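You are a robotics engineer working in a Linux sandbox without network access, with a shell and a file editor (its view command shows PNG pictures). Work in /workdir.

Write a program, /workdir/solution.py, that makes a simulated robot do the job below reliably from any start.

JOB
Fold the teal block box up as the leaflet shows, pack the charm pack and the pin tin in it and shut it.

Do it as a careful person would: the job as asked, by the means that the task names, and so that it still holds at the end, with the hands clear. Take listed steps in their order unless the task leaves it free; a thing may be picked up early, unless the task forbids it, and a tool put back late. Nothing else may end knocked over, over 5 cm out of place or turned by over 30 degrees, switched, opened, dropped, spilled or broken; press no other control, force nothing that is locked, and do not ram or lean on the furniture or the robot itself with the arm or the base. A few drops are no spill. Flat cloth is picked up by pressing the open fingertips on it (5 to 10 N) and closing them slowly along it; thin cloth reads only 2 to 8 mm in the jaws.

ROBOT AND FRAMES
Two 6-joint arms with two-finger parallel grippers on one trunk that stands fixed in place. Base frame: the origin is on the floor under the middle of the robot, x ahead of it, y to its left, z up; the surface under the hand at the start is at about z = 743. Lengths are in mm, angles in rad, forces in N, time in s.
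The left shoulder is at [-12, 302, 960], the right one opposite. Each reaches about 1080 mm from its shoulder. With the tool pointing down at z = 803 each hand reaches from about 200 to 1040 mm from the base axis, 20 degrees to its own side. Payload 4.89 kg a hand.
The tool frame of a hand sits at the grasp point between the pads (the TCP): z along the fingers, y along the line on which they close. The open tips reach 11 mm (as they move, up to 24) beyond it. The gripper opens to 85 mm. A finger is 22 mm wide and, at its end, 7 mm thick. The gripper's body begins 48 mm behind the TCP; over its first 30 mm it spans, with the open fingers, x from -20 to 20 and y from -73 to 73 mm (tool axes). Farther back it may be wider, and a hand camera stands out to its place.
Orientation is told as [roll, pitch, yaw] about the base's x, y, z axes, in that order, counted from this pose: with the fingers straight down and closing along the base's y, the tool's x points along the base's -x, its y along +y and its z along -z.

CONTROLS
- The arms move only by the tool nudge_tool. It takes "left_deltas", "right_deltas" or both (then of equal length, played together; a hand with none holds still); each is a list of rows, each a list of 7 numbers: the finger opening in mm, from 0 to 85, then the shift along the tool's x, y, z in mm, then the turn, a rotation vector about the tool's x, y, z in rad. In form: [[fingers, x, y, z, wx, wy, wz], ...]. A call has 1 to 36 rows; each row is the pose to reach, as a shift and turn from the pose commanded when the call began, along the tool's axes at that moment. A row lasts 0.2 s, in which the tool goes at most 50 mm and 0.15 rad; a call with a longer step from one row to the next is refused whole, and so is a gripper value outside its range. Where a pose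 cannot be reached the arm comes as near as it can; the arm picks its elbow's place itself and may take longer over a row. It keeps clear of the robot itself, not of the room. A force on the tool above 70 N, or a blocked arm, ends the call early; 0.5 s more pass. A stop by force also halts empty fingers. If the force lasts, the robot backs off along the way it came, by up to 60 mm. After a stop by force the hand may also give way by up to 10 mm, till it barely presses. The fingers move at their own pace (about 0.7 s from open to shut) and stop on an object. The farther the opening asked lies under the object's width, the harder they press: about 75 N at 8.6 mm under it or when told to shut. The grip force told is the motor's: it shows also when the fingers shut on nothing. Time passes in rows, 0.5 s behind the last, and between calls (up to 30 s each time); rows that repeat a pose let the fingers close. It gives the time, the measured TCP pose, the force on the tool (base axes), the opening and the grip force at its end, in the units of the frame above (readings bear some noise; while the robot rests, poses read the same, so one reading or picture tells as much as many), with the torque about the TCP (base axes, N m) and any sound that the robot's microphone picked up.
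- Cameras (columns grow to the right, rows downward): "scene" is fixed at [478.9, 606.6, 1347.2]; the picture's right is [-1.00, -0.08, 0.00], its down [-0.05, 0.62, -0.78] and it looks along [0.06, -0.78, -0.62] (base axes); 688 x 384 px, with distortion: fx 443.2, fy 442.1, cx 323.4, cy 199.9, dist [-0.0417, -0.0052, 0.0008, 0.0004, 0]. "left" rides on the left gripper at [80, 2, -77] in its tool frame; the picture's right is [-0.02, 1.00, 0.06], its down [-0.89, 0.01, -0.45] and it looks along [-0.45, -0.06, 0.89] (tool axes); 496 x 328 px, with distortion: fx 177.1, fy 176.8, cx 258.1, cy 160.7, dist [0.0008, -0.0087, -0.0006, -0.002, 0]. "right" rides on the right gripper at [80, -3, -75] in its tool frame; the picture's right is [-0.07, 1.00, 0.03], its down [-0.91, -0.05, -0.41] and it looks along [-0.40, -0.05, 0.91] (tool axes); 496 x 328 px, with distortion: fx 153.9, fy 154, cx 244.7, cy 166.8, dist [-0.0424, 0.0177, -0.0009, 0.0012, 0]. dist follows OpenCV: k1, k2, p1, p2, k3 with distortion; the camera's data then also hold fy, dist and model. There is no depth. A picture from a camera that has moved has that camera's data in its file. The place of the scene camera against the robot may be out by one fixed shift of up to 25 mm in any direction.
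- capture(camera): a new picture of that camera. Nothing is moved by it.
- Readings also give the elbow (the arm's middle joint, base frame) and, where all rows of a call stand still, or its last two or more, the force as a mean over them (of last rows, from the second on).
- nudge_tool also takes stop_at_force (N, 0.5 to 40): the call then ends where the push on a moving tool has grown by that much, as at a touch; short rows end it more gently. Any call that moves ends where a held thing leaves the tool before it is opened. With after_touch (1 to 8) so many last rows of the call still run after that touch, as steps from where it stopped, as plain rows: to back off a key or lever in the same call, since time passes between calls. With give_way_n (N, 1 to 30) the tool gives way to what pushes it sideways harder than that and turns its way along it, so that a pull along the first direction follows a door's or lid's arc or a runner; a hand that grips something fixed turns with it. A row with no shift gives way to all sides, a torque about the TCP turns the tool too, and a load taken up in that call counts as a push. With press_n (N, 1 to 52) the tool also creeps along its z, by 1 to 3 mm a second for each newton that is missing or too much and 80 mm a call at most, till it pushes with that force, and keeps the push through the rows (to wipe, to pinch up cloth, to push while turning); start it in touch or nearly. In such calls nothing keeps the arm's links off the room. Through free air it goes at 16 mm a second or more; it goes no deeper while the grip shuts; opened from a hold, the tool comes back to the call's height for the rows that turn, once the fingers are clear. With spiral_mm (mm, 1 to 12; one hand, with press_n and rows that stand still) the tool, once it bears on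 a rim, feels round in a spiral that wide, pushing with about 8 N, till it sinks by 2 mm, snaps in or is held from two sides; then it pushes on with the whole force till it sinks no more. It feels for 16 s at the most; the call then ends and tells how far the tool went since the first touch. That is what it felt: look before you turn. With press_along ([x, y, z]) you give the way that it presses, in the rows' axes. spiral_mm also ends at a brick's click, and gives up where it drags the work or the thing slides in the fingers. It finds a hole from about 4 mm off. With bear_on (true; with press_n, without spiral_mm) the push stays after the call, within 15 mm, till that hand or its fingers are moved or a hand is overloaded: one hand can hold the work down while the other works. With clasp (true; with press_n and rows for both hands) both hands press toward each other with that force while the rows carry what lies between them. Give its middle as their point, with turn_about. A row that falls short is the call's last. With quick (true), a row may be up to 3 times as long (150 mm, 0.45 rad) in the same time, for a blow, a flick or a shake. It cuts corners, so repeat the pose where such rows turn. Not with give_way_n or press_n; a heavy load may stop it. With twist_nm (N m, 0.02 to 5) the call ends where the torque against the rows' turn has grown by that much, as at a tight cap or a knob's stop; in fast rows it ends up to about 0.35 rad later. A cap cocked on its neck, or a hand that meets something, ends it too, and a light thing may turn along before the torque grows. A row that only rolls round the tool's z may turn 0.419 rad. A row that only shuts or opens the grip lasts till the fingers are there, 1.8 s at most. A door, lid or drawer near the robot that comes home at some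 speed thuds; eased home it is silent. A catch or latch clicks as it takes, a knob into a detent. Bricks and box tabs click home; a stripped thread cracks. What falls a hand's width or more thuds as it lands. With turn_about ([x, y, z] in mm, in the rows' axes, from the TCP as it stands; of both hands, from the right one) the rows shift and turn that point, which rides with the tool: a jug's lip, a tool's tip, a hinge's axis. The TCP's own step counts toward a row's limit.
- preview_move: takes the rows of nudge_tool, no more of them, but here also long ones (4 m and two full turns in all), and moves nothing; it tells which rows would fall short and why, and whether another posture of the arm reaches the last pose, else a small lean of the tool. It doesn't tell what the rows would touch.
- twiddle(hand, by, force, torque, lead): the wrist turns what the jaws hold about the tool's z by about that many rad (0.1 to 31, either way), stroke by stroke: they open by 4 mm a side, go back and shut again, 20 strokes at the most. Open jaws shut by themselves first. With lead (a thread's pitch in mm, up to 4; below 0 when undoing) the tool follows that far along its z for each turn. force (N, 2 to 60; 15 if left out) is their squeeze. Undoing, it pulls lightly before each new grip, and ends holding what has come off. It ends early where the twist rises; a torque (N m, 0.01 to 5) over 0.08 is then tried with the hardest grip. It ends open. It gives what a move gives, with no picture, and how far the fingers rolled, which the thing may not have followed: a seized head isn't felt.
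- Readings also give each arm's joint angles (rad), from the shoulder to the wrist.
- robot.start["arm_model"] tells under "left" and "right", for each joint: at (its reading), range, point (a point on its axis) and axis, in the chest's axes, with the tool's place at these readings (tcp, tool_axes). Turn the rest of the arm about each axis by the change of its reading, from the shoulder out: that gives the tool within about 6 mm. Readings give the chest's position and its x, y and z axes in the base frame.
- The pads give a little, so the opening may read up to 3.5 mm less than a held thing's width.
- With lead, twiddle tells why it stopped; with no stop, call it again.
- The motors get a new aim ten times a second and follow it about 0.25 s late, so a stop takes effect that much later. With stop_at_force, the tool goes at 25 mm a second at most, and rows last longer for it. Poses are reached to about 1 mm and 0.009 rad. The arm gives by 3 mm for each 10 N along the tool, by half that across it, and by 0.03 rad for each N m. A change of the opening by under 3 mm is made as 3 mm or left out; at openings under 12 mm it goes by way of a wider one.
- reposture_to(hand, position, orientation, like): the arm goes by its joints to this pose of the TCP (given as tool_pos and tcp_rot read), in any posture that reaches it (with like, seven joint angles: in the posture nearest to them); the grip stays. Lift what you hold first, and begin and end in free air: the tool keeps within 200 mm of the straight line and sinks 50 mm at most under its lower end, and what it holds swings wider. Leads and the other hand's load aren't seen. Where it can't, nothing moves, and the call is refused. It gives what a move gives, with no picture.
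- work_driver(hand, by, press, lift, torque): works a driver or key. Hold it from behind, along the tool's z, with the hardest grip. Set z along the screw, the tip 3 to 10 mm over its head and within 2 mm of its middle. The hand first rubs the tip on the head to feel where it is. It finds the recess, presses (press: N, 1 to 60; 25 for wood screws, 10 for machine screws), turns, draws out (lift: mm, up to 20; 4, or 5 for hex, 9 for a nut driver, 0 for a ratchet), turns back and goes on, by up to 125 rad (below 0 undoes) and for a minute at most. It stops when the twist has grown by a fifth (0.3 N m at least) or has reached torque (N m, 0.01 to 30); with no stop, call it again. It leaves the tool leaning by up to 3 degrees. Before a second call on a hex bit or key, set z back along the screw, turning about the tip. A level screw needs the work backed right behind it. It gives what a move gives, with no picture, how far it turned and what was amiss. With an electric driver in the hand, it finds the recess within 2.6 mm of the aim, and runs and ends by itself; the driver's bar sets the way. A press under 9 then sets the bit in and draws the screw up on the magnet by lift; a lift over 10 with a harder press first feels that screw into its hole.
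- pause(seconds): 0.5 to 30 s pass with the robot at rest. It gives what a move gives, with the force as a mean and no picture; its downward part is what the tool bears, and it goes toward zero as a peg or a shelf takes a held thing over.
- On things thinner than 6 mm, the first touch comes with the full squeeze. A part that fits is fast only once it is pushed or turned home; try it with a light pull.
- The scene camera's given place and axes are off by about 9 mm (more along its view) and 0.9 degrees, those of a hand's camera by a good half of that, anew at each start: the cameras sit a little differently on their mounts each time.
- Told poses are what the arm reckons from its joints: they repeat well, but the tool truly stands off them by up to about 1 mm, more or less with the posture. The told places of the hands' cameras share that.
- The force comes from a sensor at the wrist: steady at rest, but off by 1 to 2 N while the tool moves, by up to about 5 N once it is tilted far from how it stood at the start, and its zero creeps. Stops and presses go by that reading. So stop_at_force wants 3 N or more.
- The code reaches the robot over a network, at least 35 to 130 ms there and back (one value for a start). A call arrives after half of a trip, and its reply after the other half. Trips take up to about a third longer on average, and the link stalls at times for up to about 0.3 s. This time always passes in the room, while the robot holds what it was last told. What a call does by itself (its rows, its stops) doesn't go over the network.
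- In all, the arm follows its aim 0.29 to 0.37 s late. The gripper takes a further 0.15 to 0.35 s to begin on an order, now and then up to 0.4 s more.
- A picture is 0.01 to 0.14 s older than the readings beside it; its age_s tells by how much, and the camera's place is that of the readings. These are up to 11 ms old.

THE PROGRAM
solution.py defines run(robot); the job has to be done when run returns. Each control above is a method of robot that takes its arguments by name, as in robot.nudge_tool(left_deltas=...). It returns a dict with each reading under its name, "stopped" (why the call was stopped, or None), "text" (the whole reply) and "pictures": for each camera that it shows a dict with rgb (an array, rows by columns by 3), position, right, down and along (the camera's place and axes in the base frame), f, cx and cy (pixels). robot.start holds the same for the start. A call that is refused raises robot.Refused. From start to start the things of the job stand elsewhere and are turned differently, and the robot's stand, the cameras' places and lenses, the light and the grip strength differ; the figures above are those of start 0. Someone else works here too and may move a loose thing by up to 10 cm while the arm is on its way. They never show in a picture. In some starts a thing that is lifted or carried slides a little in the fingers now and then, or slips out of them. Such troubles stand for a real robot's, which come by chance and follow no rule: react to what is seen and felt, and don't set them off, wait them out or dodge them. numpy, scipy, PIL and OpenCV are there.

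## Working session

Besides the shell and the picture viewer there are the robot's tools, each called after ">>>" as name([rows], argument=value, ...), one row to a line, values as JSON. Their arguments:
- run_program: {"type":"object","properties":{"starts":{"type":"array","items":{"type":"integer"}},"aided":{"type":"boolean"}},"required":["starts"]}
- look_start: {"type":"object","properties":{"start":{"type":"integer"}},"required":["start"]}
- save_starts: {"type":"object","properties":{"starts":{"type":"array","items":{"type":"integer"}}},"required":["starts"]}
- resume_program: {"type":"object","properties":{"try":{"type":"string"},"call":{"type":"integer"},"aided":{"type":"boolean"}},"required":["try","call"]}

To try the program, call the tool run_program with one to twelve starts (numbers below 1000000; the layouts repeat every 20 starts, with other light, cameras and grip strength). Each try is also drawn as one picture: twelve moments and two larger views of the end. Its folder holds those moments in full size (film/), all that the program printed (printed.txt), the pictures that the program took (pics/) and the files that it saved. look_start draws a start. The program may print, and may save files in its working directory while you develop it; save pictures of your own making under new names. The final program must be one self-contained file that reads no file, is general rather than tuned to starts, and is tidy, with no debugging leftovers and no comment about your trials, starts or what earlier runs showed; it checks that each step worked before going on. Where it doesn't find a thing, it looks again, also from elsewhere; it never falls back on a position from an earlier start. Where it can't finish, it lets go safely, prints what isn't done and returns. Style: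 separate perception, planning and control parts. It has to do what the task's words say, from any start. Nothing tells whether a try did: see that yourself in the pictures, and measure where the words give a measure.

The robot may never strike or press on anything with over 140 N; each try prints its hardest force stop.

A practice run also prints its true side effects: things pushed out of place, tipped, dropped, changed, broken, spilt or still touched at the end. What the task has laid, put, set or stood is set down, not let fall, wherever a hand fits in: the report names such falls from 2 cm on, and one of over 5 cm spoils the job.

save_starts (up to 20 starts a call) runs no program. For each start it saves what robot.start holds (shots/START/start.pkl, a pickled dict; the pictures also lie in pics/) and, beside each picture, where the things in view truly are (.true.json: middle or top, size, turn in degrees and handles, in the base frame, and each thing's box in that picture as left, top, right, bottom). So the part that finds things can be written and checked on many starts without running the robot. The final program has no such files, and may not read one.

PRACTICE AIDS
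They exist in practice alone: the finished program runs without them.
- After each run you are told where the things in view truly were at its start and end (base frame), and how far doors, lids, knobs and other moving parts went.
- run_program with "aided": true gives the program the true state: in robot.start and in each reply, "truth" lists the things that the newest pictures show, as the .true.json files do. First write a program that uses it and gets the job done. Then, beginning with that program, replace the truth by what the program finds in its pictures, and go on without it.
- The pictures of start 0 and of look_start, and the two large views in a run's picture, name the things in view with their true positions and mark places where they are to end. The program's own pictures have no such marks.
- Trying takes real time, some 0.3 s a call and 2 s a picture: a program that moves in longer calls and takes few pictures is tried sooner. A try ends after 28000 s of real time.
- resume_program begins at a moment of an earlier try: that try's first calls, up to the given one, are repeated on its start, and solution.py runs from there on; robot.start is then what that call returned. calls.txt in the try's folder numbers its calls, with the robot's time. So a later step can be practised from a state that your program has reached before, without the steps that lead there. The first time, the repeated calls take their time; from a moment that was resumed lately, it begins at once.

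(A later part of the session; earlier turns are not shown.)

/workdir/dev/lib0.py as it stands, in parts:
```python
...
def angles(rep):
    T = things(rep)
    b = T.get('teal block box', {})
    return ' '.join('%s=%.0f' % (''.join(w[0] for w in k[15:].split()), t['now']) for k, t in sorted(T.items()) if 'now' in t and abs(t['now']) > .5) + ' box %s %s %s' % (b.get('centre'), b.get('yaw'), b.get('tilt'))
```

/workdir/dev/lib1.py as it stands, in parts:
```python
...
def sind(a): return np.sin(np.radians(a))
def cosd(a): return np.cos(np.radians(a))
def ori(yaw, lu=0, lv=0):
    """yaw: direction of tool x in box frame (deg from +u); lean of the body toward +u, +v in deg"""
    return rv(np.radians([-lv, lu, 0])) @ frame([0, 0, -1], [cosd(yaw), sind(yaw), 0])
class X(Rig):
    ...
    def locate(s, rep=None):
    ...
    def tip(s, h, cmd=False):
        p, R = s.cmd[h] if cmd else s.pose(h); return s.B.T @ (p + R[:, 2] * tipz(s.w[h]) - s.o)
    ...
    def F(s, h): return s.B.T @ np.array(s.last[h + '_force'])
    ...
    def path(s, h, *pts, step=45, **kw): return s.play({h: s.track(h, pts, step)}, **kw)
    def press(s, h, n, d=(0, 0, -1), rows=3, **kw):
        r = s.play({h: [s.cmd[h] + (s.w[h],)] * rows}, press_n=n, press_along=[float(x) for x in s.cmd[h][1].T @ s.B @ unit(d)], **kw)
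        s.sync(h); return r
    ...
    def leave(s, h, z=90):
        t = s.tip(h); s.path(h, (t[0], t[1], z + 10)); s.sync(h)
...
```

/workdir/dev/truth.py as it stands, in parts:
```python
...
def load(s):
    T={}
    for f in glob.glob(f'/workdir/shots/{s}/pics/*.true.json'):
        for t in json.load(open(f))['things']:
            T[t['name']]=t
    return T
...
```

```bash
cd /workdir && for f in e7 e9 e13 e14 e15 e20; do echo "#### $f"; cat dev/$f.py; done
```

```text
#### e7
def ear(g, h, sg, sv, s, gap=12):
    R = ori(90 * sv, sg * (90 - s), 0)
    n = np.array([-sg * sind(s), 0, cosd(s)]); up = np.array([sg * cosd(s), 0, sind(s)]); t = np.array([0, sv, 0.]); H = np.array([sg * 81.5, sv * 83.1, 1.5])
    w = 50; r = 38
    def P(th, hh=30):
        c = r * sind(th) - 1.5 * cosd(th) - (12.5 if th < 90 else 6 if th == 90 else 0)
        return H + n * (c - w / 2) + t * (r * cosd(th) + 11 + 1.5 * sind(th)) + up * hh
    p = g.tip(h)
    E = H + n * (gap / 2 - 1.5) - t * 29 + up * 30
    g.path(h, (p[0], p[1], max(p[2], 80)), dict(p=P(-45, 80), R=R, w=w), P(-45), *[P(a) for a in (-15, 15, 45, 70, 90, 115, 140)], E); g.rep('swept', h)
    g.path(h, dict(p=E, w=gap), E, E); g.rep('pinch %.1f' % g.last[h + '_width'], h)
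    g.path(h, dict(p=E, w=w), E, E, E + up * 50); g.rep('free', h)
def run(robot):
    g = X(robot)
    g.path('right', (135, -40, 90), (100, -150, 100))
    g.hold('left', 0, 30, ori(90, 0, 20), 20)
    ear(g, 'right', 1, -1, 78); ear(g, 'right', -1, -1, 85)
    g.path('left', (0, 30, 90), (0, 150, 100))
    g.hold('right', 0, -30, ori(-90, 0, -20), 20)
    ear(g, 'left', 1, 1, 78); ear(g, 'left', -1, 1, 85)
    g.path('right', (0, -30, 100), (0, -200, 100))
    g.hold('left', 0, 20, ori(90, 0, 22), 35)
    robot.capture(camera='left'); g.locate()
    h = 'right'; R = ori(180); U = 0; L = 111
    g.path(h, dict(p=(U, -86.5 - L - 14, 90), R=R, w=0), (U, -86.5 - L - 14, 3))
    g.path(h, (U, -86.5 - L - 14, -3), step=1, stop_at_force=3)
    z0 = g.tip(h)[2] - .7; r = L - 4
    g.path(h, (U, -86.5 - L - 13, z0), (U, -86.5 - r - 6, z0), step=4); g.rep('edge', h)
    g.path(h, *[(U, -86.5 - r * cosd(a) - 6, z0 + r * sind(a)) for a in (6, 16, 26, 36)]); g.rep('lift', h)
    g.path(h, (U, -215, 55), (U, -220, 6)); g.rep('rest', h)
    robot.capture(camera='scene')
#### e9
def run(robot):
    g = X(robot)
    h = 'right'; U = 0
    def rep(tag): g.rep(tag, h)
    z0 = g.tip(h)[2]
    R = ori(-90)
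    g.path(h, (U, -216, 10), dict(p=(U, -216, 10), R=R), (U, -216, 3)); g.path(h, (U, -216, -3), step=1, stop_at_force=3)
    z0 = g.tip(h)[2]; r = 54.5 - 3
    g.path(h, (U, -215, z0 - .7), dict(p=(U, -143 - r - 11, z0 - .7), step=4)); rep('edge')
    g.path(h, *[(U, -143 - r * cosd(a) - 11, z0 - .7 + r * sind(a)) for a in (8, 20, 35, 50)]); rep('lift')
    R = ori(-90, 0, -25)
    def C(v, z): return np.array([U, v, z0 + z]) + R[:, 0] * 11
    def A(a, r): return C(-86.5 - r * cosd(a), 1.5 + r * sind(a))
    g.path(h, (U, -215, 45), dict(p=C(-204, 12), R=R)); rep('rest')
    g.path(h, C(-192, 12), A(14, 100), A(25, 95), A(40, 92), A(60, 92)); rep('60')
    g.path(h, A(80, 92), A(100, 92)); rep('100')
    def T(a, r): return C(-86.5 + r * sind(a), 54.5 + r * cosd(a))
    robot.capture(camera='left')
    for a in (45, 65, 85):
        g.path(h, T(a - 10, 42), T(a, 42)); rep('top %d' % a)
    robot.capture(camera='left')
    g.path(h, T(45, 42), T(0, 42), A(60, 92), A(50, 130)); rep('rest')
    robot.capture(camera='left')
#### e13
def run(robot):
    g = X(robot); h = 'left'
    def rep(tag, h): print(tag, g.tip(h), g.F(h), g.last[h + '_width'], angles(g.last), [l for l in g.last['text'].split('\n') if 'click' in l or 'sound' in l] or '')
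    g.path(h, (0, 20, 50)); g.sync(h)
    g.path(h, (0, 30, 95), dict(p=(0, 83, 95), R=ori(90), w=85), (0, 83, 72))
    robot.capture(camera='left')
    g.press(h, 12, rows=4); rep('on', h)
    p, R = g.cmd[h]
    g.play({h: [(p, R, w) for w in (80, 75, 70, 65, 60, 56, 52, 48, 48, 48) for _ in range(2)]}, press_n=20); g.sync(h); rep('closed', h)
    g.press(h, 30, rows=3, bear_on=True); rep('held', h)
    robot.capture(camera='left'); robot.capture(camera='scene'); g.locate(g.last)
    h = 'right'; R = ori(-90); w = 42
    def C(v, z): return (0, v - w / 2 - 7, z)
    def A(a, r): return C(-86.5 - r * cosd(a), 1.5 + r * sind(a))
    def T(a, r): return C(-86.5 + r * sind(a), 54.5 + r * cosd(a))
    g.path(h, dict(p=A(50, 115), R=R, w=w), A(55, 92), A(80, 92), A(100, 92), step=20); rep('100', h)
    for a in (45, 70, 88):
        g.path(h, T(a - 12, 45), T(a, 45)); rep('top %d' % a, h)
    for z in (42, 28):
        g.path(h, (0, -90 + w / 2, z), step=8); rep('down', h)
    robot.capture(camera='right')
    for ws in ((36, 30, 24), (18, 12), (8, 8, 8)):
        g.path(h, *[dict(p=(0, -88.3 + max(x, 10) / 2, 14 + 14 * (x - 8) / 34), w=x) for x in ws for _ in range(2)]); rep('close', h)
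    print(g.last['text'][:1500])
    g.path(h, dict(p=(0, -83.3, 14), w=24), (0, -83.3, 14), (0, -83.3, 14), (0, -83.3, 14), (0, -83.3, 90)); rep('free', h)
    t = g.tip('left'); g.path('left', (t[0], t[1], 100)); rep('free', 'left')
    robot.capture(camera='right'); robot.capture(camera='scene'); g.last = robot.pause(seconds=.5)
#### e14
def run(robot):
    g = X(robot); h = 'right'
    keys = set(robot.start)
    def rep(tag, h): print(tag, g.tip(h), g.F(h), g.last[h + '_width'], angles(g.last), {k: g.last[k] for k in g.last if k not in keys and 'force' not in k and 'press' not in k}, [l for l in g.last['text'].split('\n') if 'click' in l or 'sound' in l] or '')
    g.path('left', (0, 120, 110), (0, 220, 110))
    g.path(h, dict(p=(0, -83, 90), w=0), (0, -83, 90), (0, -83, 62)); rep('above', h)
    for z in (54, 50, 46, 42):
        g.path(h, (0, -83, z), step=3); rep('z', h)
    g.path(h, (0, -83, 90)); rep('free', h)
    robot.capture(camera='right'); robot.capture(camera='left');  g.last = robot.pause(seconds=.5); rep('free', h)
#### e15
def run(robot):
    g = X(robot)
    g.path('left', (0, 300, 110))
    g.hold('right', 0, 165, ori(-90, 0, -20), 30)
    g.fold('left', (-77, 250), (-1, 0), 43, ori(90), 185)
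    g.fold('left', (77, 250), (1, 0), 43, ori(90), 185)
    g.fold('left', (0, 302.7), (0, 1), 44, ori(180), 185)
    robot.capture(camera='left'); robot.capture(camera='scene'); g.last = robot.pause(seconds=.5); g.rep('end', 'left')
#### e20
def run(robot):
    g = X(robot)
    def rep(tag, h): print(tag, g.tip(h)[1:], g.F(h)[1:], ' '.join(a for a in angles(g.last).split(' ') if a[:2] not in ('fw', 'iw', 'ls', 'rs', 'rl', 'rb') and 'fe' not in a), g.last.get('heard', ''))
    g.leave('right'); h = 'left'
    g.path('right', dict(p=(0, -20, 95), R=ori(-90, 0, -30)), (0, -10, 14)); g.press('right', 30, bear_on=True)
    for sg in (-1, 1): g.path(h, dict(p=(sg * 35, 115, 90), R=ori(90, 0, 15)), (sg * 35, 115, 30), (sg * 40, 85, 30), (sg * 55, 65, 30), (sg * 40, 85, 30), (sg * 35, 110, 30), (sg * 35, 110, 90), step=15)
    def G(a): return dict(p=(0, 86.5 + 214 * cosd(a) - 18 * sind(a) + 2 * cosd(a) ** 8, 1.5 + 214 * sind(a) + 18 * cosd(a)), R=ori(180, 0, -a))
    g.path(h, dict(p=(0, 302.5, 80), R=ori(180), w=30), (0, 302.5, 19.5), dict(p=(0, 302.5, 19.5), w=0))
    g.path(h, G(10), G(20), G(30), G(40)); rep('lift', h)
    g.path(h, dict(G(40), w=40)); t = g.tip(h); g.path(h, t + (0, -12, 15)); rep('rest', h)
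    R = ori(90, 0, 30)
    def T(b, l, s=36):
        a = b + l; n = np.array([0, sind(a), -cosd(a)]); return np.array([0, 86.5 + 53.1 * cosd(b) + s * cosd(a), 1.5 + 53.1 * sind(b) + s * sind(a)]) + n * (1.5 + 11 * abs(n @ R[:, 0]))
    g.path(h, dict(p=(0, 335, 170), R=R, w=0), (0, 330, 8), (0, 300, 8), (0, 230, 25), (0, 160, 45), T(65, 22, 15), step=25); rep('65', h)
    g.path(h, T(80, 20, 15), T(94, 18, 15), step=8); rep('94', h)
    g.path(h, T(65, 20, 15), (0, 170, 50), (0, 280, 70), step=15); rep('rest', h)
    g.leave('right'); robot.capture(camera='right')
    RF = ori(-90, 0, -25)
    def CI(v, z): return np.array([0, v, z]) + RF[:, 0] * 11
    def CF(v, z): return np.array([0, v, z]) - RF[:, 0] * 11
    g.path('right', dict(p=CI(-100, 100), R=RF)); g.locate(); g.path('right', CI(-100, 46), CI(-88, 46))
    g.path(h, (0, 190, 70), T(50, 18), T(65, 20), T(80, 22), step=12); rep('80', h)
    for l in (28, 45, 60, 72):
        g.path(h, T(91, l - 6), T(91, l), step=4); rep('l%d' % l, h)
    robot.capture(camera='right')
    g.path('right', CI(-100, 46), CI(-100, 75), step=5); rep('off', h)
    g.path(h, T(91, 78), step=2); rep('l78', h)
    g.path('right', CI(-84, 70), CI(-68, 70), step=3); rep('tuck', 'right')
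    g.path(h, T(91, 88), step=2); rep('l88', h)
    g.path('right', CI(-90, 72), CI(-90, 120), CF(-62, 110)); rep('over', 'right')
    for z in (58, 50):
        g.path('right', CF(-62, z), step=8); rep('press', 'right')
    g.path(h, (0, 80, 110)); rep('Boff', h)
    g.path('right', CF(-62, 120), CF(-120, 150))
    robot.capture(camera='right'); g.last = robot.pause(seconds=5); rep('later', 'right')
```

View /workdir/start0/pics/000_scene.png

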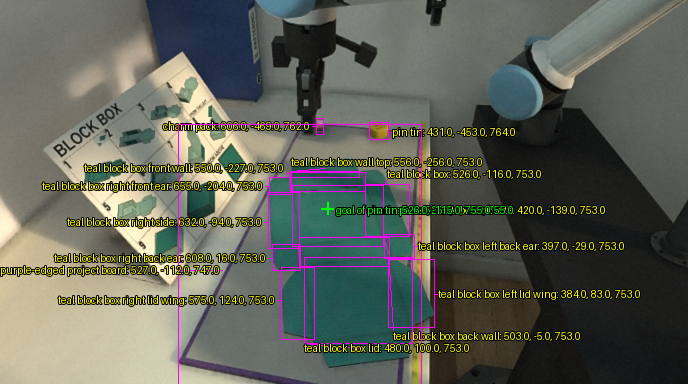

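```bash
cd /workdir && ls runs/026_start2 runs/026_start2/* | head -60; cat runs/026_start2/printed.txt; cat dev/tab.py dev/truth.py dev/vis0.py dev/montage.py; python dev/tab.py
```

```text
runs/026_start2/calls.txt
runs/026_start2/film.png
runs/026_start2/printed.txt
runs/026_start2/solution.py

runs/026_start2:
calls.txt
film
film.png
pics
printed.txt
solution.py

runs/026_start2/film:
00_236s.png
01_249s.png
02_249s.png
03_263s.png
04_263s.png
05_280s.png
06_280s.png
07_296s.png
08_296s.png
09_317s.png
10_317s.png
11_317s.png

runs/026_start2/pics:
177_right.json
177_right.png
186_right.json
186_right.png
196_right.json
196_right.png
lift [240.  153.1] [ 1.8 -1.6] bw=28 lbe=88 llw=92 l=16 lf=86 box [625.0, 4.0, 746.0] 4.0 0 
rest [227.8 167.1] [ 0.5 -1.1] bw=4 lbe=88 llw=92 l=-1 lf=89 box [625.0, 4.0, 746.0] 4.0 0 
STOP stopped in row 26 (right hand): the force on the tool passed its limit at 8
65 [294.8  14.3] [-0.2  0.9] bw=3 lbe=88 llw=92 l=-2 lf=98 box [628.0, -29.0, 746.0] 4.0 0 
94 [86.1 71.8] [-0.1  0.7] bw=3 lbe=88 llw=92 l=-1 lf=92 box [628.0, -30.0, 746.0] 4.0 0 
rest [281.   70.7] [0.1 0.6] bw=3 lbe=88 llw=92 l=-1 lf=92 box [628.0, -30.0, 746.0] 4.0 0 
80 [98.4 91.4] [-0.1  0.8] bw=3 lbe=88 llw=92 l=-1 lf=92 wt=86 box [628.0, -28.0, 746.0] 4.0 0 
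l28 [75.2 90.1] [0.3 0.4] bw=3 lbe=88 llw=92 l=-1 lf=92 wt=86 box [628.0, -28.0, 746.0] 4.0 0 
l45 [63.4 83.6] [0.6 0.9] bw=3 lbe=88 llw=92 l=-1 lf=92 wt=86 box [628.0, -28.0, 746.0] 4.0 0 
l60 [55.7 74.4] [0.2 0.8] bw=3 lbe=88 llw=92 l=-1 lf=92 wt=86 box [628.0, -28.0, 746.0] 4.0 0 
l72 [53.  69.8] [-0.3  0.5] bw=3 lbe=88 llw=92 l=-1 lf=92 wt=86 box [628.0, -28.0, 746.0] 4.0 0 
off [53.  69.7] [-0.5  0.5] bw=3 lbe=88 llw=92 l=-1 lf=92 wt=86 box [628.0, -28.0, 746.0] 4.0 0 
l78 [52.  67.6] [-0.3  1.4] bw=3 lbe=88 llw=92 l=-1 lf=92 wt=86 box [628.0, -28.0, 746.0] 4.0 0 
tuck [-77.6  65.4] [ 0.  -1.1] bw=3 lbe=88 llw=92 l=-1 lf=92 wt=86 box [628.0, -28.0, 746.0] 4.0 0 
l88 [50.4 62.9] [0.2 0.6] bw=3 lbe=88 llw=92 l=-1 lf=92 wt=86 box [628.0, -28.0, 746.0] 4.0 0 
over [-51.2 114.9] [-0.4 -0.7] bw=3 lbe=88 llw=92 l=-1 lf=92 wt=86 box [628.0, -28.0, 746.0] 4.0 0 
press [-51.   62.2] [ 0.  -0.8] bw=3 lbe=88 llw=92 l=-1 lf=92 wt=86 box [628.0, -28.0, 746.0] 4.0 0 
press [-51.   54.7] [-0.1 -1. ] bw=3 lbe=88 llw=92 l=-1 lf=92 wt=86 box [628.0, -28.0, 746.0] 4.0 0 
Boff [ 81.4 111. ] [-0.5  0.4] bw=3 lbe=88 llw=92 l=-1 lf=92 wt=86 box [628.0, -28.0, 746.0] 4.0 0 
later [-109.4  154.2] [ 0.9 -1.5] bw=3 lbe=88 llw=92 l=-1 lf=92 wt=86 box [628.0, -28.0, 746.0] 4.0 0 
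import sys; sys.path.insert(0,'/workdir/dev')
from truth import load
exec(open('/workdir/dev/lib0.py').read())
def layout(s):
    T=load(s); o,B=true_box({'truth':list(T.values())}); return T,o,B
if __name__=='__main__':
  for s in range(20):
    T,o,B=layout(s)
    f=lambda p:(B.T@(np.array(p)-o))[:2].round().astype(int)
    bd=([t for n,t in T.items() if 'board' in n]+[dict(centre=o,yaw=np.degrees(np.arctan2(B[1,0],B[0,0]))-90)])[0]; lf=([t for n,t in T.items() if 'leaflet' in n]+[None])[0]
    yaw=np.degrees(np.arctan2(B[1,0],B[0,0]))
    print(s,'o',o.round(),'yaw %.0f'%yaw,'L',f([60,420,0]),'R',f([60,-420,0]),'board',f(bd['centre']),'%.0f'%((bd['yaw']+90-yaw+90)%180-90),'leaf',f(lf['centre']) if lf else None,'%.0f'%((lf['yaw']+90-yaw+90)%180-90) if lf else '','pack',f(T['charm pack']['centre']) if 'charm pack' in T else None,'tin',f(T['pin tin']['centre']) if 'pin tin' in T else None)
import json, glob, numpy as np, pickle
def load(s):
    T={}
    for f in glob.glob(f'/workdir/shots/{s}/pics/*.true.json'):
        for t in json.load(open(f))['things']:
            T[t['name']]=t
    return T
if __name__=='__main__':
    names=set()
    for s in range(20):
        T=load(s); names|=set(T)
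        b=T['teal block box']; p=T['purple-edged project board']
        d=pickle.load(open(f'/workdir/shots/{s}/start.pkl','rb'))
        print(s,'box',b['centre'],b['size'],b['yaw'],'in',T['teal block box inside']['size'],'| board',p['centre'],p['size'],p['yaw'])
        for n in ('charm pack','pin tin'):
            if n in T: print('     ',n,T[n]['centre'],T[n]['size'],T[n]['yaw'],T[n]['tilt'],end='')
        print('  L',d['left_tool_pos'],d['left_tcp_rot'],'R',d['right_tool_pos'])
    print(names)
import numpy as np, cv2
def project(c, P):
    d = np.asarray(P, float) - c['position']
    z = d @ c['along']; x = d @ c['right'] / z; y = d @ c['down'] / z
    k1, k2, p1, p2, k3 = c['dist']; r2 = x * x + y * y; s = 1 + k1 * r2 + k2 * r2 ** 2 + k3 * r2 ** 3
    return np.stack([c['f'] * (x * s + 2 * p1 * x * y + p2 * (r2 + 2 * x * x)) + c['cx'], c['fy'] * (y * s + p1 * (r2 + 2 * y * y) + 2 * p2 * x * y) + c['cy']], -1)
def rectify(c, o, ex, ey, xr, yr, s, grid=10):
    X, Y = np.meshgrid(np.arange(xr[0], xr[1], 1 / s), np.arange(yr[0], yr[1], 1 / s))
    q = project(c, o + X[..., None] * ex + Y[..., None] * ey).astype(np.float32)
    im = cv2.remap(c['rgb'][..., ::-1].copy(), q[..., 0], q[..., 1], cv2.INTER_CUBIC)
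    im = (255 * (im / 255.) ** .6).astype(np.uint8)
    for x in range(int(np.ceil(xr[0] / grid) * grid), xr[1], grid):
        for y in range(int(np.ceil(yr[0] / grid) * grid), yr[1], grid):
            cv2.circle(im, (int((x - xr[0]) * s), int((y - yr[0]) * s)), 1, (0, 0, 255) if x % 50 and y % 50 else (0, 255, 255), -1)
            if x % 50 == 0 and y % 50 == 0: cv2.putText(im, '%d,%d' % (x, y), (int((x - xr[0]) * s) + 2, int((y - yr[0]) * s) - 2), 0, .35, (0, 255, 255), 1)
    return im
import sys, cv2, numpy as np
def montage(files, cols, out, scale=1.0):
    ims=[cv2.imread(f) for f in files]
    ims=[cv2.resize(i,None,fx=scale,fy=scale,interpolation=cv2.INTER_CUBIC if scale>1 else cv2.INTER_AREA) for i in ims]
    h=max(i.shape[0] for i in ims); w=max(i.shape[1] for i in ims)
    rows=(len(ims)+cols-1)//cols
    M=np.zeros((rows*h,cols*w,3),np.uint8)
    for k,i in enumerate(ims):
        r,c=divmod(k,cols)
        M[r*h:r*h+i.shape[0],c*w:c*w+i.shape[1]]=i
        cv2.putText(M,'/'.join(files[k].split('/')[-3:]).replace('/pics',''),(c*w+3,r*h+14),0,0.45,(0,0,255),1)
    cv2.imwrite(out,M)
if __name__=='__main__':
    montage(sys.argv[4:],int(sys.argv[2]),sys.argv[1],float(sys.argv[3]))
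0 o [ 526. -116.  752.] yaw 12 L [-344  622] R [-519 -200] board [2 4] -19 leaf None  pack [   5 -362] tin [-163 -310]
1 o [586. -56. 750.] yaw 7 L [-466  535] R [-565 -299] board [57 50] -3 leaf None  pack [ 129 -299] tin [ -16 -289]
2 o [627.  39. 745.] yaw 6 L [-521  442] R [-615 -393] board [2 1] -1 leaf None  pack [ -57 -278] tin [  99 -317]
3 o [669. 243. 751.] yaw 38 L [-371  515] R [-888 -147] board [ 33 -28] -1 leaf [358  59] -5 pack [ -72 -268] tin [ 145 -329]
4 o [724.  28. 739.] yaw 10 L [-583  505] R [-734 -321] board [-3  2] -7 leaf None  pack [  42 -331] tin [  99 -208]
5 o [739.  -8. 751.] yaw 6 L [-632  493] R [-716 -342] board [-2  3] -1 leaf None  pack [ -16 -306] tin [ -92 -252]
6 o [692. 136. 757.] yaw 41 L [-292  629] R [-842   -6] board [0 0] 0 leaf None  pack [  59 -252] tin [  93 -343]
7 o [703. 215. 743.] yaw 55 L [-198  645] R [-888  166] board [1 4] -16 leaf None  pack [-224 -303] tin [ -23 -340]
8 o [666. 201. 754.] yaw -165 L [ 527 -370] R [748 441] board [-14  69] 18 leaf [-312  -25] 21 pack [-161  338] tin [-139  437]
9 o [453. -29. 743.] yaw 19 L [-229  551] R [-498 -245] board [3 5] -19 leaf [ 280 -189] -24 pack [-108 -334] tin [-219 -299]
10 o [730. 186. 752.] yaw 37 L [-393  592] R [-900  -78] board [ 1 -3] -5 leaf None  pack [-158 -243] tin [ -83 -359]
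11 o [507. 154. 744.] yaw -3 L [-460  242] R [-416 -597] board [1 4] 19 leaf [275 120] 14 pack [  -2 -343] tin [ 193 -288]
12 o [402. -70. 748.] yaw 8 L [-269  534] R [-389 -298] board [ 11 -36] -5 leaf [340 -86] -4 pack [ -72 -275] tin [ 127 -248]
13 o [735. 121. 753.] yaw 32 L [-417  610] R [-859 -104] board [24 52] 5 leaf None  pack [  83 -267] tin [ 174 -260]
14 o [426. -60. 758.] yaw 1 L [-355  488] R [-374 -352] board [64 16] 3 leaf [396 -42] 3 pack [  -3 -293] tin [  90 -229]
15 o [511. 192. 741.] yaw 2 L [-441  246] R [-475 -593] board [ 42 -74] 10 leaf [363 -96] 4 pack [ -18 -425] tin [ 179 -290]
16 o [721. 154. 759.] yaw 53 L [-187  688] R [-857  181] board [-5  4] -16 leaf None  pack [-140 -248] tin [-138 -314]
17 o [711.  67. 755.] yaw 11 L [-571  472] R [-733 -352] board [-3  0] 1 leaf None  pack [-123 -282] tin [ 115 -324]
18 o [414.  -5. 741.] yaw 4 L [-323  449] R [-382 -389] board [-1 -2] -7 leaf [ 302 -125] -13 pack [  95 -297] tin [  -7 -371]
19 o [723.  76. 748.] yaw -3 L [-680  310] R [-638 -529] board [-4  5] 9 leaf None  pack [  94 -368] tin [  52 -254]
```

```bash
cd /workdir && cat > dev/e21.py <<'EOF'
def run(robot):
    g = X(robot)
    def rep(tag, h): print(tag, g.tip(h)[1:], g.F(h)[1:], ' '.join(a for a in angles(g.last).split(' ') if a[:2] not in ('fw', 'iw', 'rs', 'rl', 'rb') and 'fe' not in a), g.last.get('heard', ''))
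    g.leave('right'); h = 'left'
    g.path('right', dict(p=(0, -20, 95), R=ori(-90, 0, -30)), (0, -10, 14)); g.press('right', 30, bear_on=True)
    for sg in (-1, 1): g.path(h, dict(p=(sg * 35, 115, 90), R=ori(90, 0, 15)), (sg * 35, 115, 30), (sg * 40, 85, 30), (sg * 55, 65, 30), (sg * 40, 85, 30), (sg * 35, 110, 30), (sg * 35, 110, 90), step=15)
    def G(a):
        f = min(a, 45); r = 215.5
        return dict(p=(0, 86.5 + r * cosd(a) - 18 * sind(f), 1.5 + r * sind(a) + 18 * cosd(f)), R=ori(180, 0, -f))
    g.path(h, dict(p=(0, 302.5, 80), R=ori(180), w=30), (0, 302.5, 19.5), dict(p=(0, 302.5, 19.5), w=0))
    g.path(h, *[G(a) for a in range(10, 71, 10)]); rep('lift', h)
    g.path(h, *[G(a) for a in range(60, 29, -10)]); rep('back', h)
    g.path(h, dict(G(30), w=40)); t = g.tip(h); g.path(h, t + (0, -20, 35)); rep('rest', h)
    g.leave('right'); robot.capture(camera='right')
    RF = ori(-90, 0, -30)
    def CI(v, z): return np.array([0, v, z]) + RF[:, 0] * 11
    g.path('right', dict(p=CI(-100, 100), R=RF)); g.locate(); g.path('right', CI(-100, 46), CI(-89, 46))
    R = ori(90, 0, 25)
    def T(b, l, s=135):
        a = b + l; H = np.array([0, 86.5 + 53.1 * cosd(b), 1.5 + 53.1 * sind(b)]); d = np.array([0, cosd(a), sind(a)]); n = np.array([0, sind(a), -cosd(a)])
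        if a < 65: return H + 164.5 * d + R[:, 0] * 11 + R[:, 2] * (164.5 - s)
        return H + s * d + n * (1.5 + 11 * abs(n @ R[:, 0]))
    g.path(h, dict(p=(0, 335, 200), R=R, w=0), (0, 320, 80), T(35, 5), T(45, 10), step=15); rep('45', h)
    for b, l in ((60, 18), (75, 27), (88, 40), (90, 55), (90, 68), (90, 76)):
        g.path(h, T(b - 6 * (b < 90), l - 5), T(b, l), step=10); rep('%d/%d' % (b, l), h)
    robot.capture(camera='right'); robot.capture(camera='scene')
EOF
cat dev/lib0.py dev/lib1.py dev/e21.py > solution.py
```

```text
(no output)
```

>>> resume_program(try="018_start2", call=121, aided=true)

```text
start 2: the program ran to its end; ended at 290 s after 23 calls; force stops 0; side effects: none; picture: runs/027_start2/film.png
truly, at the start (base frame, mm): teal block box middle [627.0, 39.0, 746.0], turned 6.0 degrees; charm pack middle [602.0, -243.0, 754.0], turned -57.0 degrees; teal block box inside top [627.0, 41.0, 748.0], turned 6.0 degrees; pin tin middle [761.0, -264.0, 756.0], turned 27.0 degrees; teal block box left back ear middle [507.0, 139.0, 746.0], turned to 0.0 degrees (shut 90.0, open 0.0); teal block box back wall middle [614.0, 152.0, 746.0], turned to -0.0 degrees (shut 90.0, open 0.0); teal block box left side middle [520.0, 27.0, 746.0], turned to -0.0 degrees (shut 90.0, open 0.0); teal block box left lid wing middle [505.0, 252.0, 746.0], turned to 0.0 degrees (shut 90.0, open 0.0); teal block box lid middle [602.0, 259.0, 746.0], turned to 0.0 degrees (shut 90.0, open 0.0); purple-edged project board middle [629.0, 41.0, 740.0], turned -85.0 degrees; teal block box right back ear middle [722.0, 163.0, 746.0], turned to 0.0 degrees (shut 90.0, open 0.0); teal block box right lid wing middle [699.0, 274.0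, 746.0], turned to 0.0 degrees (shut 90.0, open 0.0); teal block box right side middle [735.0, 52.0, 746.0], turned to -0.0 degrees (shut 90.0, open 0.0); teal block box left front ear middle [532.0, -84.0, 746.0], turned to -0.0 degrees (shut 90.0, open 0.0); teal block box lid flap middle [591.0, 362.0, 746.0], turned to 0.0 degrees (shut 90.0, open 0.0); teal block box front wall middle [640.0, -73.0, 746.0], turned to -0.0 degrees (shut 90.0, open 0.0)
truly, at the end (base frame, mm): teal block box middle [625.0, 4.0, 746.0], turned 4.0 degrees; charm pack middle [603.0, -243.0, 754.0], turned -57.0 degrees; teal block box inside top [625.0, 5.0, 748.0], turned 4.0 degrees; teal block box wall top middle [631.0, -80.0, 799.0], turned to 86.4 degrees (shut 90.0, open 0.0); teal block box front wall middle [631.0, -83.0, 773.0], turned to 89.5 degrees (shut 90.0, open 0.0); teal block box inner wall middle [631.0, -76.0, 773.0], turned to 92.8 degrees (shut 90.0, open 0.0); teal block box right side middle [707.0, 10.0, 773.0], turned to 89.0 degrees (shut 90.0, open 0.0); teal block box left side middle [543.0, -2.0, 773.0], turned to 89.1 degrees (shut 90.0, open 0.0); purple-edged project board middle [631.0, 41.0, 740.0], turned -85.0 degrees; teal block box right back ear middle [671.0, 90.0, 773.0], turned to 91.4 degrees (shut 90.0, open 0.0); teal block box left back ear middle [566.0, 84.0, 773.0], turned to 88.1 degrees (shut 90.0, open 0.0); teal block box back wall middle [617.0, 115.0, 755.0], turned to 18.4 degrees (shut 90.0, open 0.0); teal block box lid middle [609.0, 218.0, 788.0], turned to -0.7 degrees (shut 90.0, open 0.0); teal block box right lid wing middle [685.0, 220.0, 808.0], turned to 92.0 degrees (shut 90.0, open 0.0); teal block box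 left lid wing middle [533.0, 209.0, 808.0], turned to 91.8 degrees (shut 90.0, open 0.0); block box leaflet middle [921.0, 97.0, 868.0], turned -86.0 degrees
truly, parts that move: teal block box left back ear turns from 90 (shut) to 0 (open) degrees: 0 at the start, 0 to 88.2 on the way, 88.1 at the end; teal block box back wall turns from 90 (shut) to 0 (open) degrees: -0 at the start, -0.1 to 61.6 on the way, 18.4 at the end; teal block box left side turns from 90 (shut) to 0 (open) degrees: -0 at the start, -0 to 89.1 on the way, 89.1 at the end; teal block box left lid wing turns from 90 (shut) to 0 (open) degrees: 0 at the start, 0 to 91.9 on the way, 91.8 at the end; teal block box lid turns from 90 (shut) to 0 (open) degrees: 0 at the start, -1.1 to 10.9 on the way, -0.7 at the end; teal block box right back ear turns from 90 (shut) to 0 (open) degrees: 0 at the start, 0 to 91.5 on the way, 91.4 at the end; teal block box right lid wing turns from 90 (shut) to 0 (open) degrees: 0 at the start, 0 to 92.1 on the way, 92 at the end; teal block box right side turns from 90 (shut) to 0 (open) degrees: -0 at the start, -0 to 89 on the way, 89 at the end
lift [148.7 216.3] [ 1.  -0.7] bw=62 lbe=88 llw=92 ls=89 l=11 lf=62 box [625.0, 4.0, 746.0] 4.0 0 
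back [265.2 125.2] [1.  0.7] bw=28 lbe=88 llw=92 ls=89 l=2 lf=90 box [625.0, 4.0, 746.0] 4.0 0 
rest [244.8 159.7] [ 0.7 -0.5] bw=17 lbe=88 llw=92 ls=89 l=-1 lf=90 box [625.0, 4.0, 746.0] 4.0 0 
45 [216.1 141.5] [ 0.3 -0.2] bw=18 lbe=88 llw=92 ls=89 l=-1 lf=93 wt=86 box [625.0, 4.0, 746.0] 4.0 0 
60/18 [153.1 176.7] [1.1 0.6] bw=18 lbe=88 llw=92 ls=89 l=-1 lf=93 wt=86 box [625.0, 4.0, 746.0] 4.0 0 
75/27 [ 82.6 186.1] [0.7 0.5] bw=18 lbe=88 llw=92 ls=89 l=-1 lf=93 wt=86 box [625.0, 4.0, 746.0] 4.0 0 
88/40 [ 10.3 164.1] [1.1 0.3] bw=18 lbe=88 llw=92 ls=89 l=-1 lf=93 wt=86 box [625.0, 4.0, 746.0] 4.0 0 
90/55 [-21.3 133.8] [0.4 0.3] bw=18 lbe=88 llw=92 ls=89 l=-1 lf=93 wt=86 box [625.0, 4.0, 746.0] 4.0 0 
90/68 [-37.2 106.6] [0.4 1.4] bw=18 lbe=88 llw=92 ls=89 l=-1 lf=93 wt=86 box [625.0, 4.0, 746.0] 4.0 0 
90/76 [-43.6  89.9] [-0.  0.] bw=18 lbe=88 llw=92 ls=89 l=-1 lf=93 wt=86 box [625.0, 4.0, 746.0] 4.0 0
```

```bash
cd /workdir && tail -3 runs/027_start2/calls.txt | cut -c1-150; cat > dev/e22.py <<'EOF'
def run(robot):
    g = X(robot); h = 'left'
    def rep(tag, h): print(tag, g.tip(h)[1:], g.F(h)[1:], ' '.join(a for a in angles(g.last).split(' ') if a[:2] not in ('fw', 'iw', 'rs', 'rl', 'rb') and 'fe' not in a), g.last.get('heard', ''))
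    RF = ori(-90, 0, -30)
    def CI(v, z): return np.array([0, v, z]) + RF[:, 0] * 11
    R = ori(90, 0, 25)
    def T(b, l, s=135):
        a = b + l; H = np.array([0, 86.5 + 53.1 * cosd(b), 1.5 + 53.1 * sind(b)]); d = np.array([0, cosd(a), sind(a)]); n = np.array([0, sind(a), -cosd(a)])
        if a < 65: return H + 164.5 * d + R[:, 0] * 11 + R[:, 2] * (164.5 - s)
        return H + s * d + n * (1.5 + 11 * abs(n @ R[:, 0]))
    g.path(h, (0, 0, 200), dict(p=(0, 335, 200), R=R, w=0), (0, 325, 25), T(15, 0), T(25, 2), T(35, 5), T(45, 10), step=15); rep('45', h)
    for b, l in ((60, 18), (75, 27), (88, 40), (90, 55), (90, 68), (90, 76)):
        g.path(h, T(b - 6 * (b < 90), l - 5), T(b, l), step=10); rep('%d/%d' % (b, l), h)
    robot.capture(camera='right'); robot.capture(camera='scene')
    g.path('right', CI(-100, 46), CI(-100, 66), step=5); rep('off', h)
    g.path('right', CI(-84, 66), CI(-72, 66), step=3); rep('tuck', 'right')
    g.path(h, T(90, 84), step=3); rep('l84', h)
    g.path('right', CI(-110, 66), step=8); rep('away', 'right')
    g.path(h, T(90, 90), step=3); rep('l90', h)
    g.path(h, T(90, 93), step=3); rep('l93', h)
    g.path(h, T(90, 93) + (0, -4, 0), step=3); rep('l93', h)
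    g.path(h, T(90, 85), step=3); rep('l85', h)
    g.path(h, T(90, 60), step=8); rep('l60', h)
    robot.capture(camera='right'); g.last = robot.pause(seconds=5); rep('later', 'right')
EOF
cat dev/lib0.py dev/lib1.py dev/e22.py > solution.py
```

```text
142 289.4 s nudge_tool
143 289.6 s capture
144 289.6 s capture
```

>>> resume_program(try="027_start2", call=142, aided=true)

```text
start 2: the program ran to its end; ended at 338 s after 21 calls; force stops 0; side effects: kit lid is still touched; picture: runs/028_start2/film.png
truly, at the start (base frame, mm): teal block box middle [627.0, 39.0, 746.0], turned 6.0 degrees; charm pack middle [602.0, -243.0, 754.0], turned -57.0 degrees; teal block box inside top [627.0, 41.0, 748.0], turned 6.0 degrees; pin tin middle [761.0, -264.0, 756.0], turned 27.0 degrees; teal block box left back ear middle [507.0, 139.0, 746.0], turned to 0.0 degrees (shut 90.0, open 0.0); teal block box back wall middle [614.0, 152.0, 746.0], turned to -0.0 degrees (shut 90.0, open 0.0); teal block box left side middle [520.0, 27.0, 746.0], turned to -0.0 degrees (shut 90.0, open 0.0); teal block box left lid wing middle [505.0, 252.0, 746.0], turned to 0.0 degrees (shut 90.0, open 0.0); teal block box lid middle [602.0, 259.0, 746.0], turned to 0.0 degrees (shut 90.0, open 0.0); purple-edged project board middle [629.0, 41.0, 740.0], turned -85.0 degrees; teal block box right back ear middle [722.0, 163.0, 746.0], turned to 0.0 degrees (shut 90.0, open 0.0); teal block box right lid wing middle [699.0, 274.0, 746.0], turned to 0.0 degrees (shut 90.0, open 0.0); teal block box right side middle [735.0, 52.0, 746.0], turned to -0.0 degrees (shut 90.0, open 0.0); teal block box left front ear middle [532.0, -84.0, 746.0], turned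 to -0.0 degrees (shut 90.0, open 0.0); teal block box lid flap middle [591.0, 362.0, 746.0], turned to 0.0 degrees (shut 90.0, open 0.0); teal block box front wall middle [640.0, -73.0, 746.0], turned to -0.0 degrees (shut 90.0, open 0.0)
truly, at the end (base frame, mm): teal block box middle [624.0, 8.0, 746.0], turned 5.0 degrees; charm pack middle [603.0, -243.0, 754.0], turned -57.0 degrees; teal block box lid flap middle [629.0, -53.0, 858.0], turned to 92.5 degrees (shut 90.0, open 0.0); teal block box wall top middle [631.0, -75.0, 799.0], turned to 86.3 degrees (shut 90.0, open 0.0); teal block box lid middle [623.0, 28.0, 838.0], turned to 66.9 degrees (shut 90.0, open 0.0); teal block box front wall middle [631.0, -79.0, 773.0], turned to 89.5 degrees (shut 90.0, open 0.0); teal block box inner wall middle [630.0, -71.0, 773.0], turned to 92.9 degrees (shut 90.0, open 0.0); teal block box right lid wing middle [700.0, 21.0, 822.0], turned to 92.0 degrees (shut 90.0, open 0.0); teal block box left lid wing middle [548.0, 9.0, 822.0], turned to 91.8 degrees (shut 90.0, open 0.0); teal block box right side middle [706.0, 14.0, 773.0], turned to 89.5 degrees (shut 90.0, open 0.0); teal block box left side middle [543.0, 2.0, 773.0], turned to 89.5 degrees (shut 90.0, open 0.0); purple-edged project board middle [631.0, 41.0, 740.0], turned -85.0 degrees; teal block box back wall middle [617.0, 97.0, 773.0], turned to 84.3 degrees (shut 90.0, open 0.0); teal block box left back ear middle [565.0, 87.0, 773.0], turned to 89.2 degrees (shut 90.0, open 0.0); teal block box right back ear middle [670.0, 95.0, 773.0], turned to 89.2 degrees (shut 90.0, open 0.0); block box leaflet middle [921.0, 97.0, 868.0], turned -86.0 degrees
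truly, parts that move: teal block box left back ear turns from 90 (shut) to 0 (open) degrees: 0 at the start, 0 to 90.1 on the way, 89.2 at the end; teal block box back wall turns from 90 (shut) to 0 (open) degrees: -0 at the start, -0.1 to 90.5 on the way, 84.3 at the end; teal block box left side turns from 90 (shut) to 0 (open) degrees: -0 at the start, -0 to 89.5 on the way, 89.5 at the end; teal block box left lid wing turns from 90 (shut) to 0 (open) degrees: 0 at the start, 0 to 91.9 on the way, 91.8 at the end; teal block box lid turns from 90 (shut) to 0 (open) degrees: 0 at the start, -1.1 to 91.9 on the way, 66.9 at the end; teal block box right back ear turns from 90 (shut) to 0 (open) degrees: 0 at the start, 0 to 91.5 on the way, 89.2 at the end; teal block box right lid wing turns from 90 (shut) to 0 (open) degrees: 0 at the start, 0 to 92.1 on the way, 92 at the end; teal block box right side turns from 90 (shut) to 0 (open) degrees: -0 at the start, -0 to 89.5 on the way, 89.5 at the end
45 [216.1 142.4] [-0.1 -0.6] bw=48 lbe=88 llw=92 ls=89 l=6 lf=92 box [625.0, 4.0, 747.0] 4.0 0 
60/18 [153.3 176.8] [1.  0.6] bw=65 lbe=88 llw=92 ls=89 l=9 lf=92 box [625.0, 4.0, 748.0] 4.0 1 
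75/27 [ 82.1 187.2] [0.8 0.1] bw=87 lbe=89 llw=92 ls=89 l=9 lf=92 box [625.0, 5.0, 749.0] 4.0 2 
88/40 [ 11.1 164.7] [1.  1.4] bw=90 lbe=90 llw=92 ls=89 l=35 lf=92 box [624.0, 6.0, 752.0] 5.0 4 
90/55 [-21.7 135.3] [0.9 1.1] bw=90 lbe=90 llw=92 ls=89 l=54 lf=92 box [624.0, 7.0, 754.0] 5.0 5 
90/68 [-37.2 107.4] [0.2 1.5] bw=90 lbe=90 llw=92 ls=89 l=68 lf=92 box [624.0, 8.0, 746.0] 5.0 0 
90/76 [-42.1  95.2] [ 5.2 10.2] bw=90 lbe=90 llw=92 ls=89 l=73 lf=92 box [624.0, 8.0, 746.0] 5.0 0 
off [-42.2  95.2] [4.8 9.8] bw=90 lbe=90 llw=92 ls=89 l=73 lf=92 wt=86 box [624.0, 8.0, 746.0] 5.0 0 
tuck [-81.4  60.3] [-0.4 -1.3] bw=90 lbe=90 llw=92 ls=89 l=76 lf=100 wt=86 box [624.0, 8.0, 746.0] 5.0 0 
l84 [-46.2  75.7] [1.7 3.4] bw=90 lbe=90 llw=92 ls=89 l=83 lf=103 wt=86 box [624.0, 8.0, 746.0] 5.0 0 
away [-119.1   59.4] [ 0.6 -1.2] bw=90 lbe=90 llw=92 ls=89 l=83 lf=95 wt=86 box [624.0, 8.0, 746.0] 5.0 0 
l90 [-47.9  61.1] [-1.1  1.7] bw=90 lbe=90 llw=92 ls=89 l=89 lf=92 wt=86 box [624.0, 8.0, 746.0] 5.0 0 
l93 [-48.7  55.2] [-0.1  1.4] bw=90 lbe=90 llw=92 ls=89 l=92 lf=92 wt=86 box [624.0, 8.0, 746.0] 5.0 0 
l93 [-52.2  54.5] [0.1 2.4] bw=90 lbe=90 llw=92 ls=90 l=92 lf=92 wt=86 box [624.0, 8.0, 746.0] 5.0 0 
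l85 [-47.4  72.2] [-1.   0.3] bw=87 lbe=89 llw=92 ls=90 l=88 lf=92 wt=86 box [624.0, 8.0, 746.0] 5.0 0 
l60 [-28.9 124.9] [-0.4  0.4] bw=84 lbe=89 llw=92 ls=90 l=67 lf=92 wt=86 box [624.0, 8.0, 746.0] 5.0 0 
later [-119.1   59.4] [ 0.6 -0.8] bw=84 lbe=89 llw=92 ls=90 l=67 lf=92 wt=86 box [624.0, 8.0, 746.0] 5.0 0
```

```bash
cd /workdir
tail -22 runs/028_start2/calls.txt | cut -c1-100; python - <<'EOF'
import json,glob
for f in glob.glob('/workdir/runs/028_start2/pics/*'): print(f)
import sys; sys.path.insert(0,'/workdir/dev')
from truth import load
T=load(2)
for k in ('teal block box lid flap','teal block box lid','teal block box left lid wing','teal block box inner wall','teal block box'): print(T[k])
EOF
```

```text
142 289.4 s nudge_tool
143 297.6 s nudge_tool
144 302.5 s nudge_tool
145 305.0 s nudge_tool
146 307.4 s nudge_tool
147 310.0 s nudge_tool
148 311.9 s nudge_tool
149 313.6 s nudge_tool
150 314.9 s nudge_tool
151 315.0 s capture
152 315.1 s capture
153 317.2 s nudge_tool
154 319.9 s nudge_tool
155 321.8 s nudge_tool
156 323.7 s nudge_tool
157 325.4 s nudge_tool
158 326.7 s nudge_tool
159 327.9 s nudge_tool
160 330.0 s nudge_tool
161 332.1 s nudge_tool
162 332.1 s capture
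163 337.7 s pause
/workdir/runs/028_start2/pics/197_scene.json
/workdir/runs/028_start2/pics/196_right.json
/workdir/runs/028_start2/pics/196_right.png
/workdir/runs/028_start2/pics/197_scene.png
/workdir/runs/028_start2/pics/208_right.json
/workdir/runs/028_start2/pics/208_right.png
{'name': 'teal block box lid flap', 'centre': [591.0, 362.0, 746.0], 'handles': [[589.0, 377.0, 746.0]], 'moves': 'turns', 'axis': [0.99, 0.11, 0.0], 'pivot': [593.0, 340.0, 746.0], 'now': 0.0, 'shut_open': [90.0, 0.0], 'box': [331, 147, 362, 207]}
{'name': 'teal block box lid', 'centre': [602.0, 259.0, 746.0], 'moves': 'turns', 'axis': [0.99, 0.11, 0.0], 'pivot': [611.0, 178.0, 746.0], 'now': 0.0, 'shut_open': [90.0, 0.0], 'box': [262, 144, 342, 211]}
{'name': 'teal block box left lid wing', 'centre': [505.0, 252.0, 746.0], 'handles': [[487.0, 262.0, 746.0]], 'moves': 'turns', 'axis': [-0.11, 0.99, 0.0], 'pivot': [526.0, 251.0, 746.0], 'now': 0.0, 'shut_open': [90.0, 0.0], 'box': [266, 122, 339, 147]}Traceback (most recent call last):
  File "<stdin>", line 6, in <module>
KeyError: 'teal block box inner wall'
```

View /workdir/runs/028_start2/film.png

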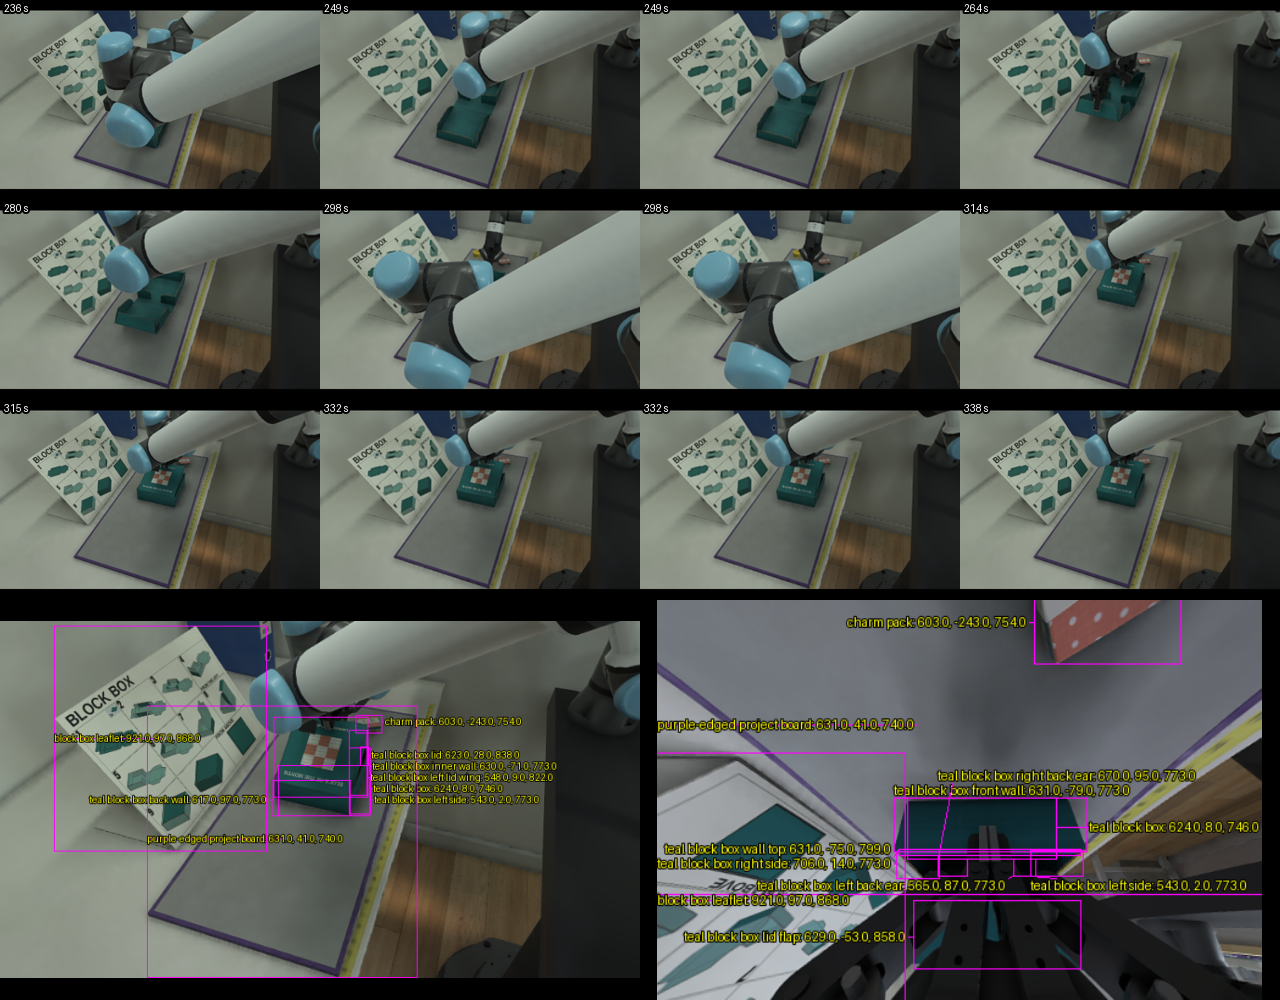

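```bash
cd /workdir && cat > dev/e23.py <<'EOF'
def run(robot):
    g = X(robot); h = 'left'
    def rep(tag, h): print(tag, g.tip(h)[1:], g.F(h)[1:], ' '.join(a for a in angles(g.last).split(' ') if a[:2] not in ('fw', 'iw', 'rs', 'rl', 'rb') and 'fe' not in a), g.last.get('heard', ''))
    g.w = {'left': 0, 'right': 0}
    t = g.tip(h)
    for dz in (4, 8, 12):
        g.path(h, t - (0, 0, dz), step=3); rep('down', h)
    g.path(h, t + (0, 0, 4), step=3); rep('up', h)
    g.path(h, t + (0, 0, 10), step=3); rep('up', h)
    g.path(h, t + (0, 0, 20), step=3); rep('up', h)
    g.last = robot.pause(seconds=3); rep('later', h)
EOF
cat dev/lib0.py dev/lib1.py dev/e23.py > solution.py
```

```text
(no output)
```

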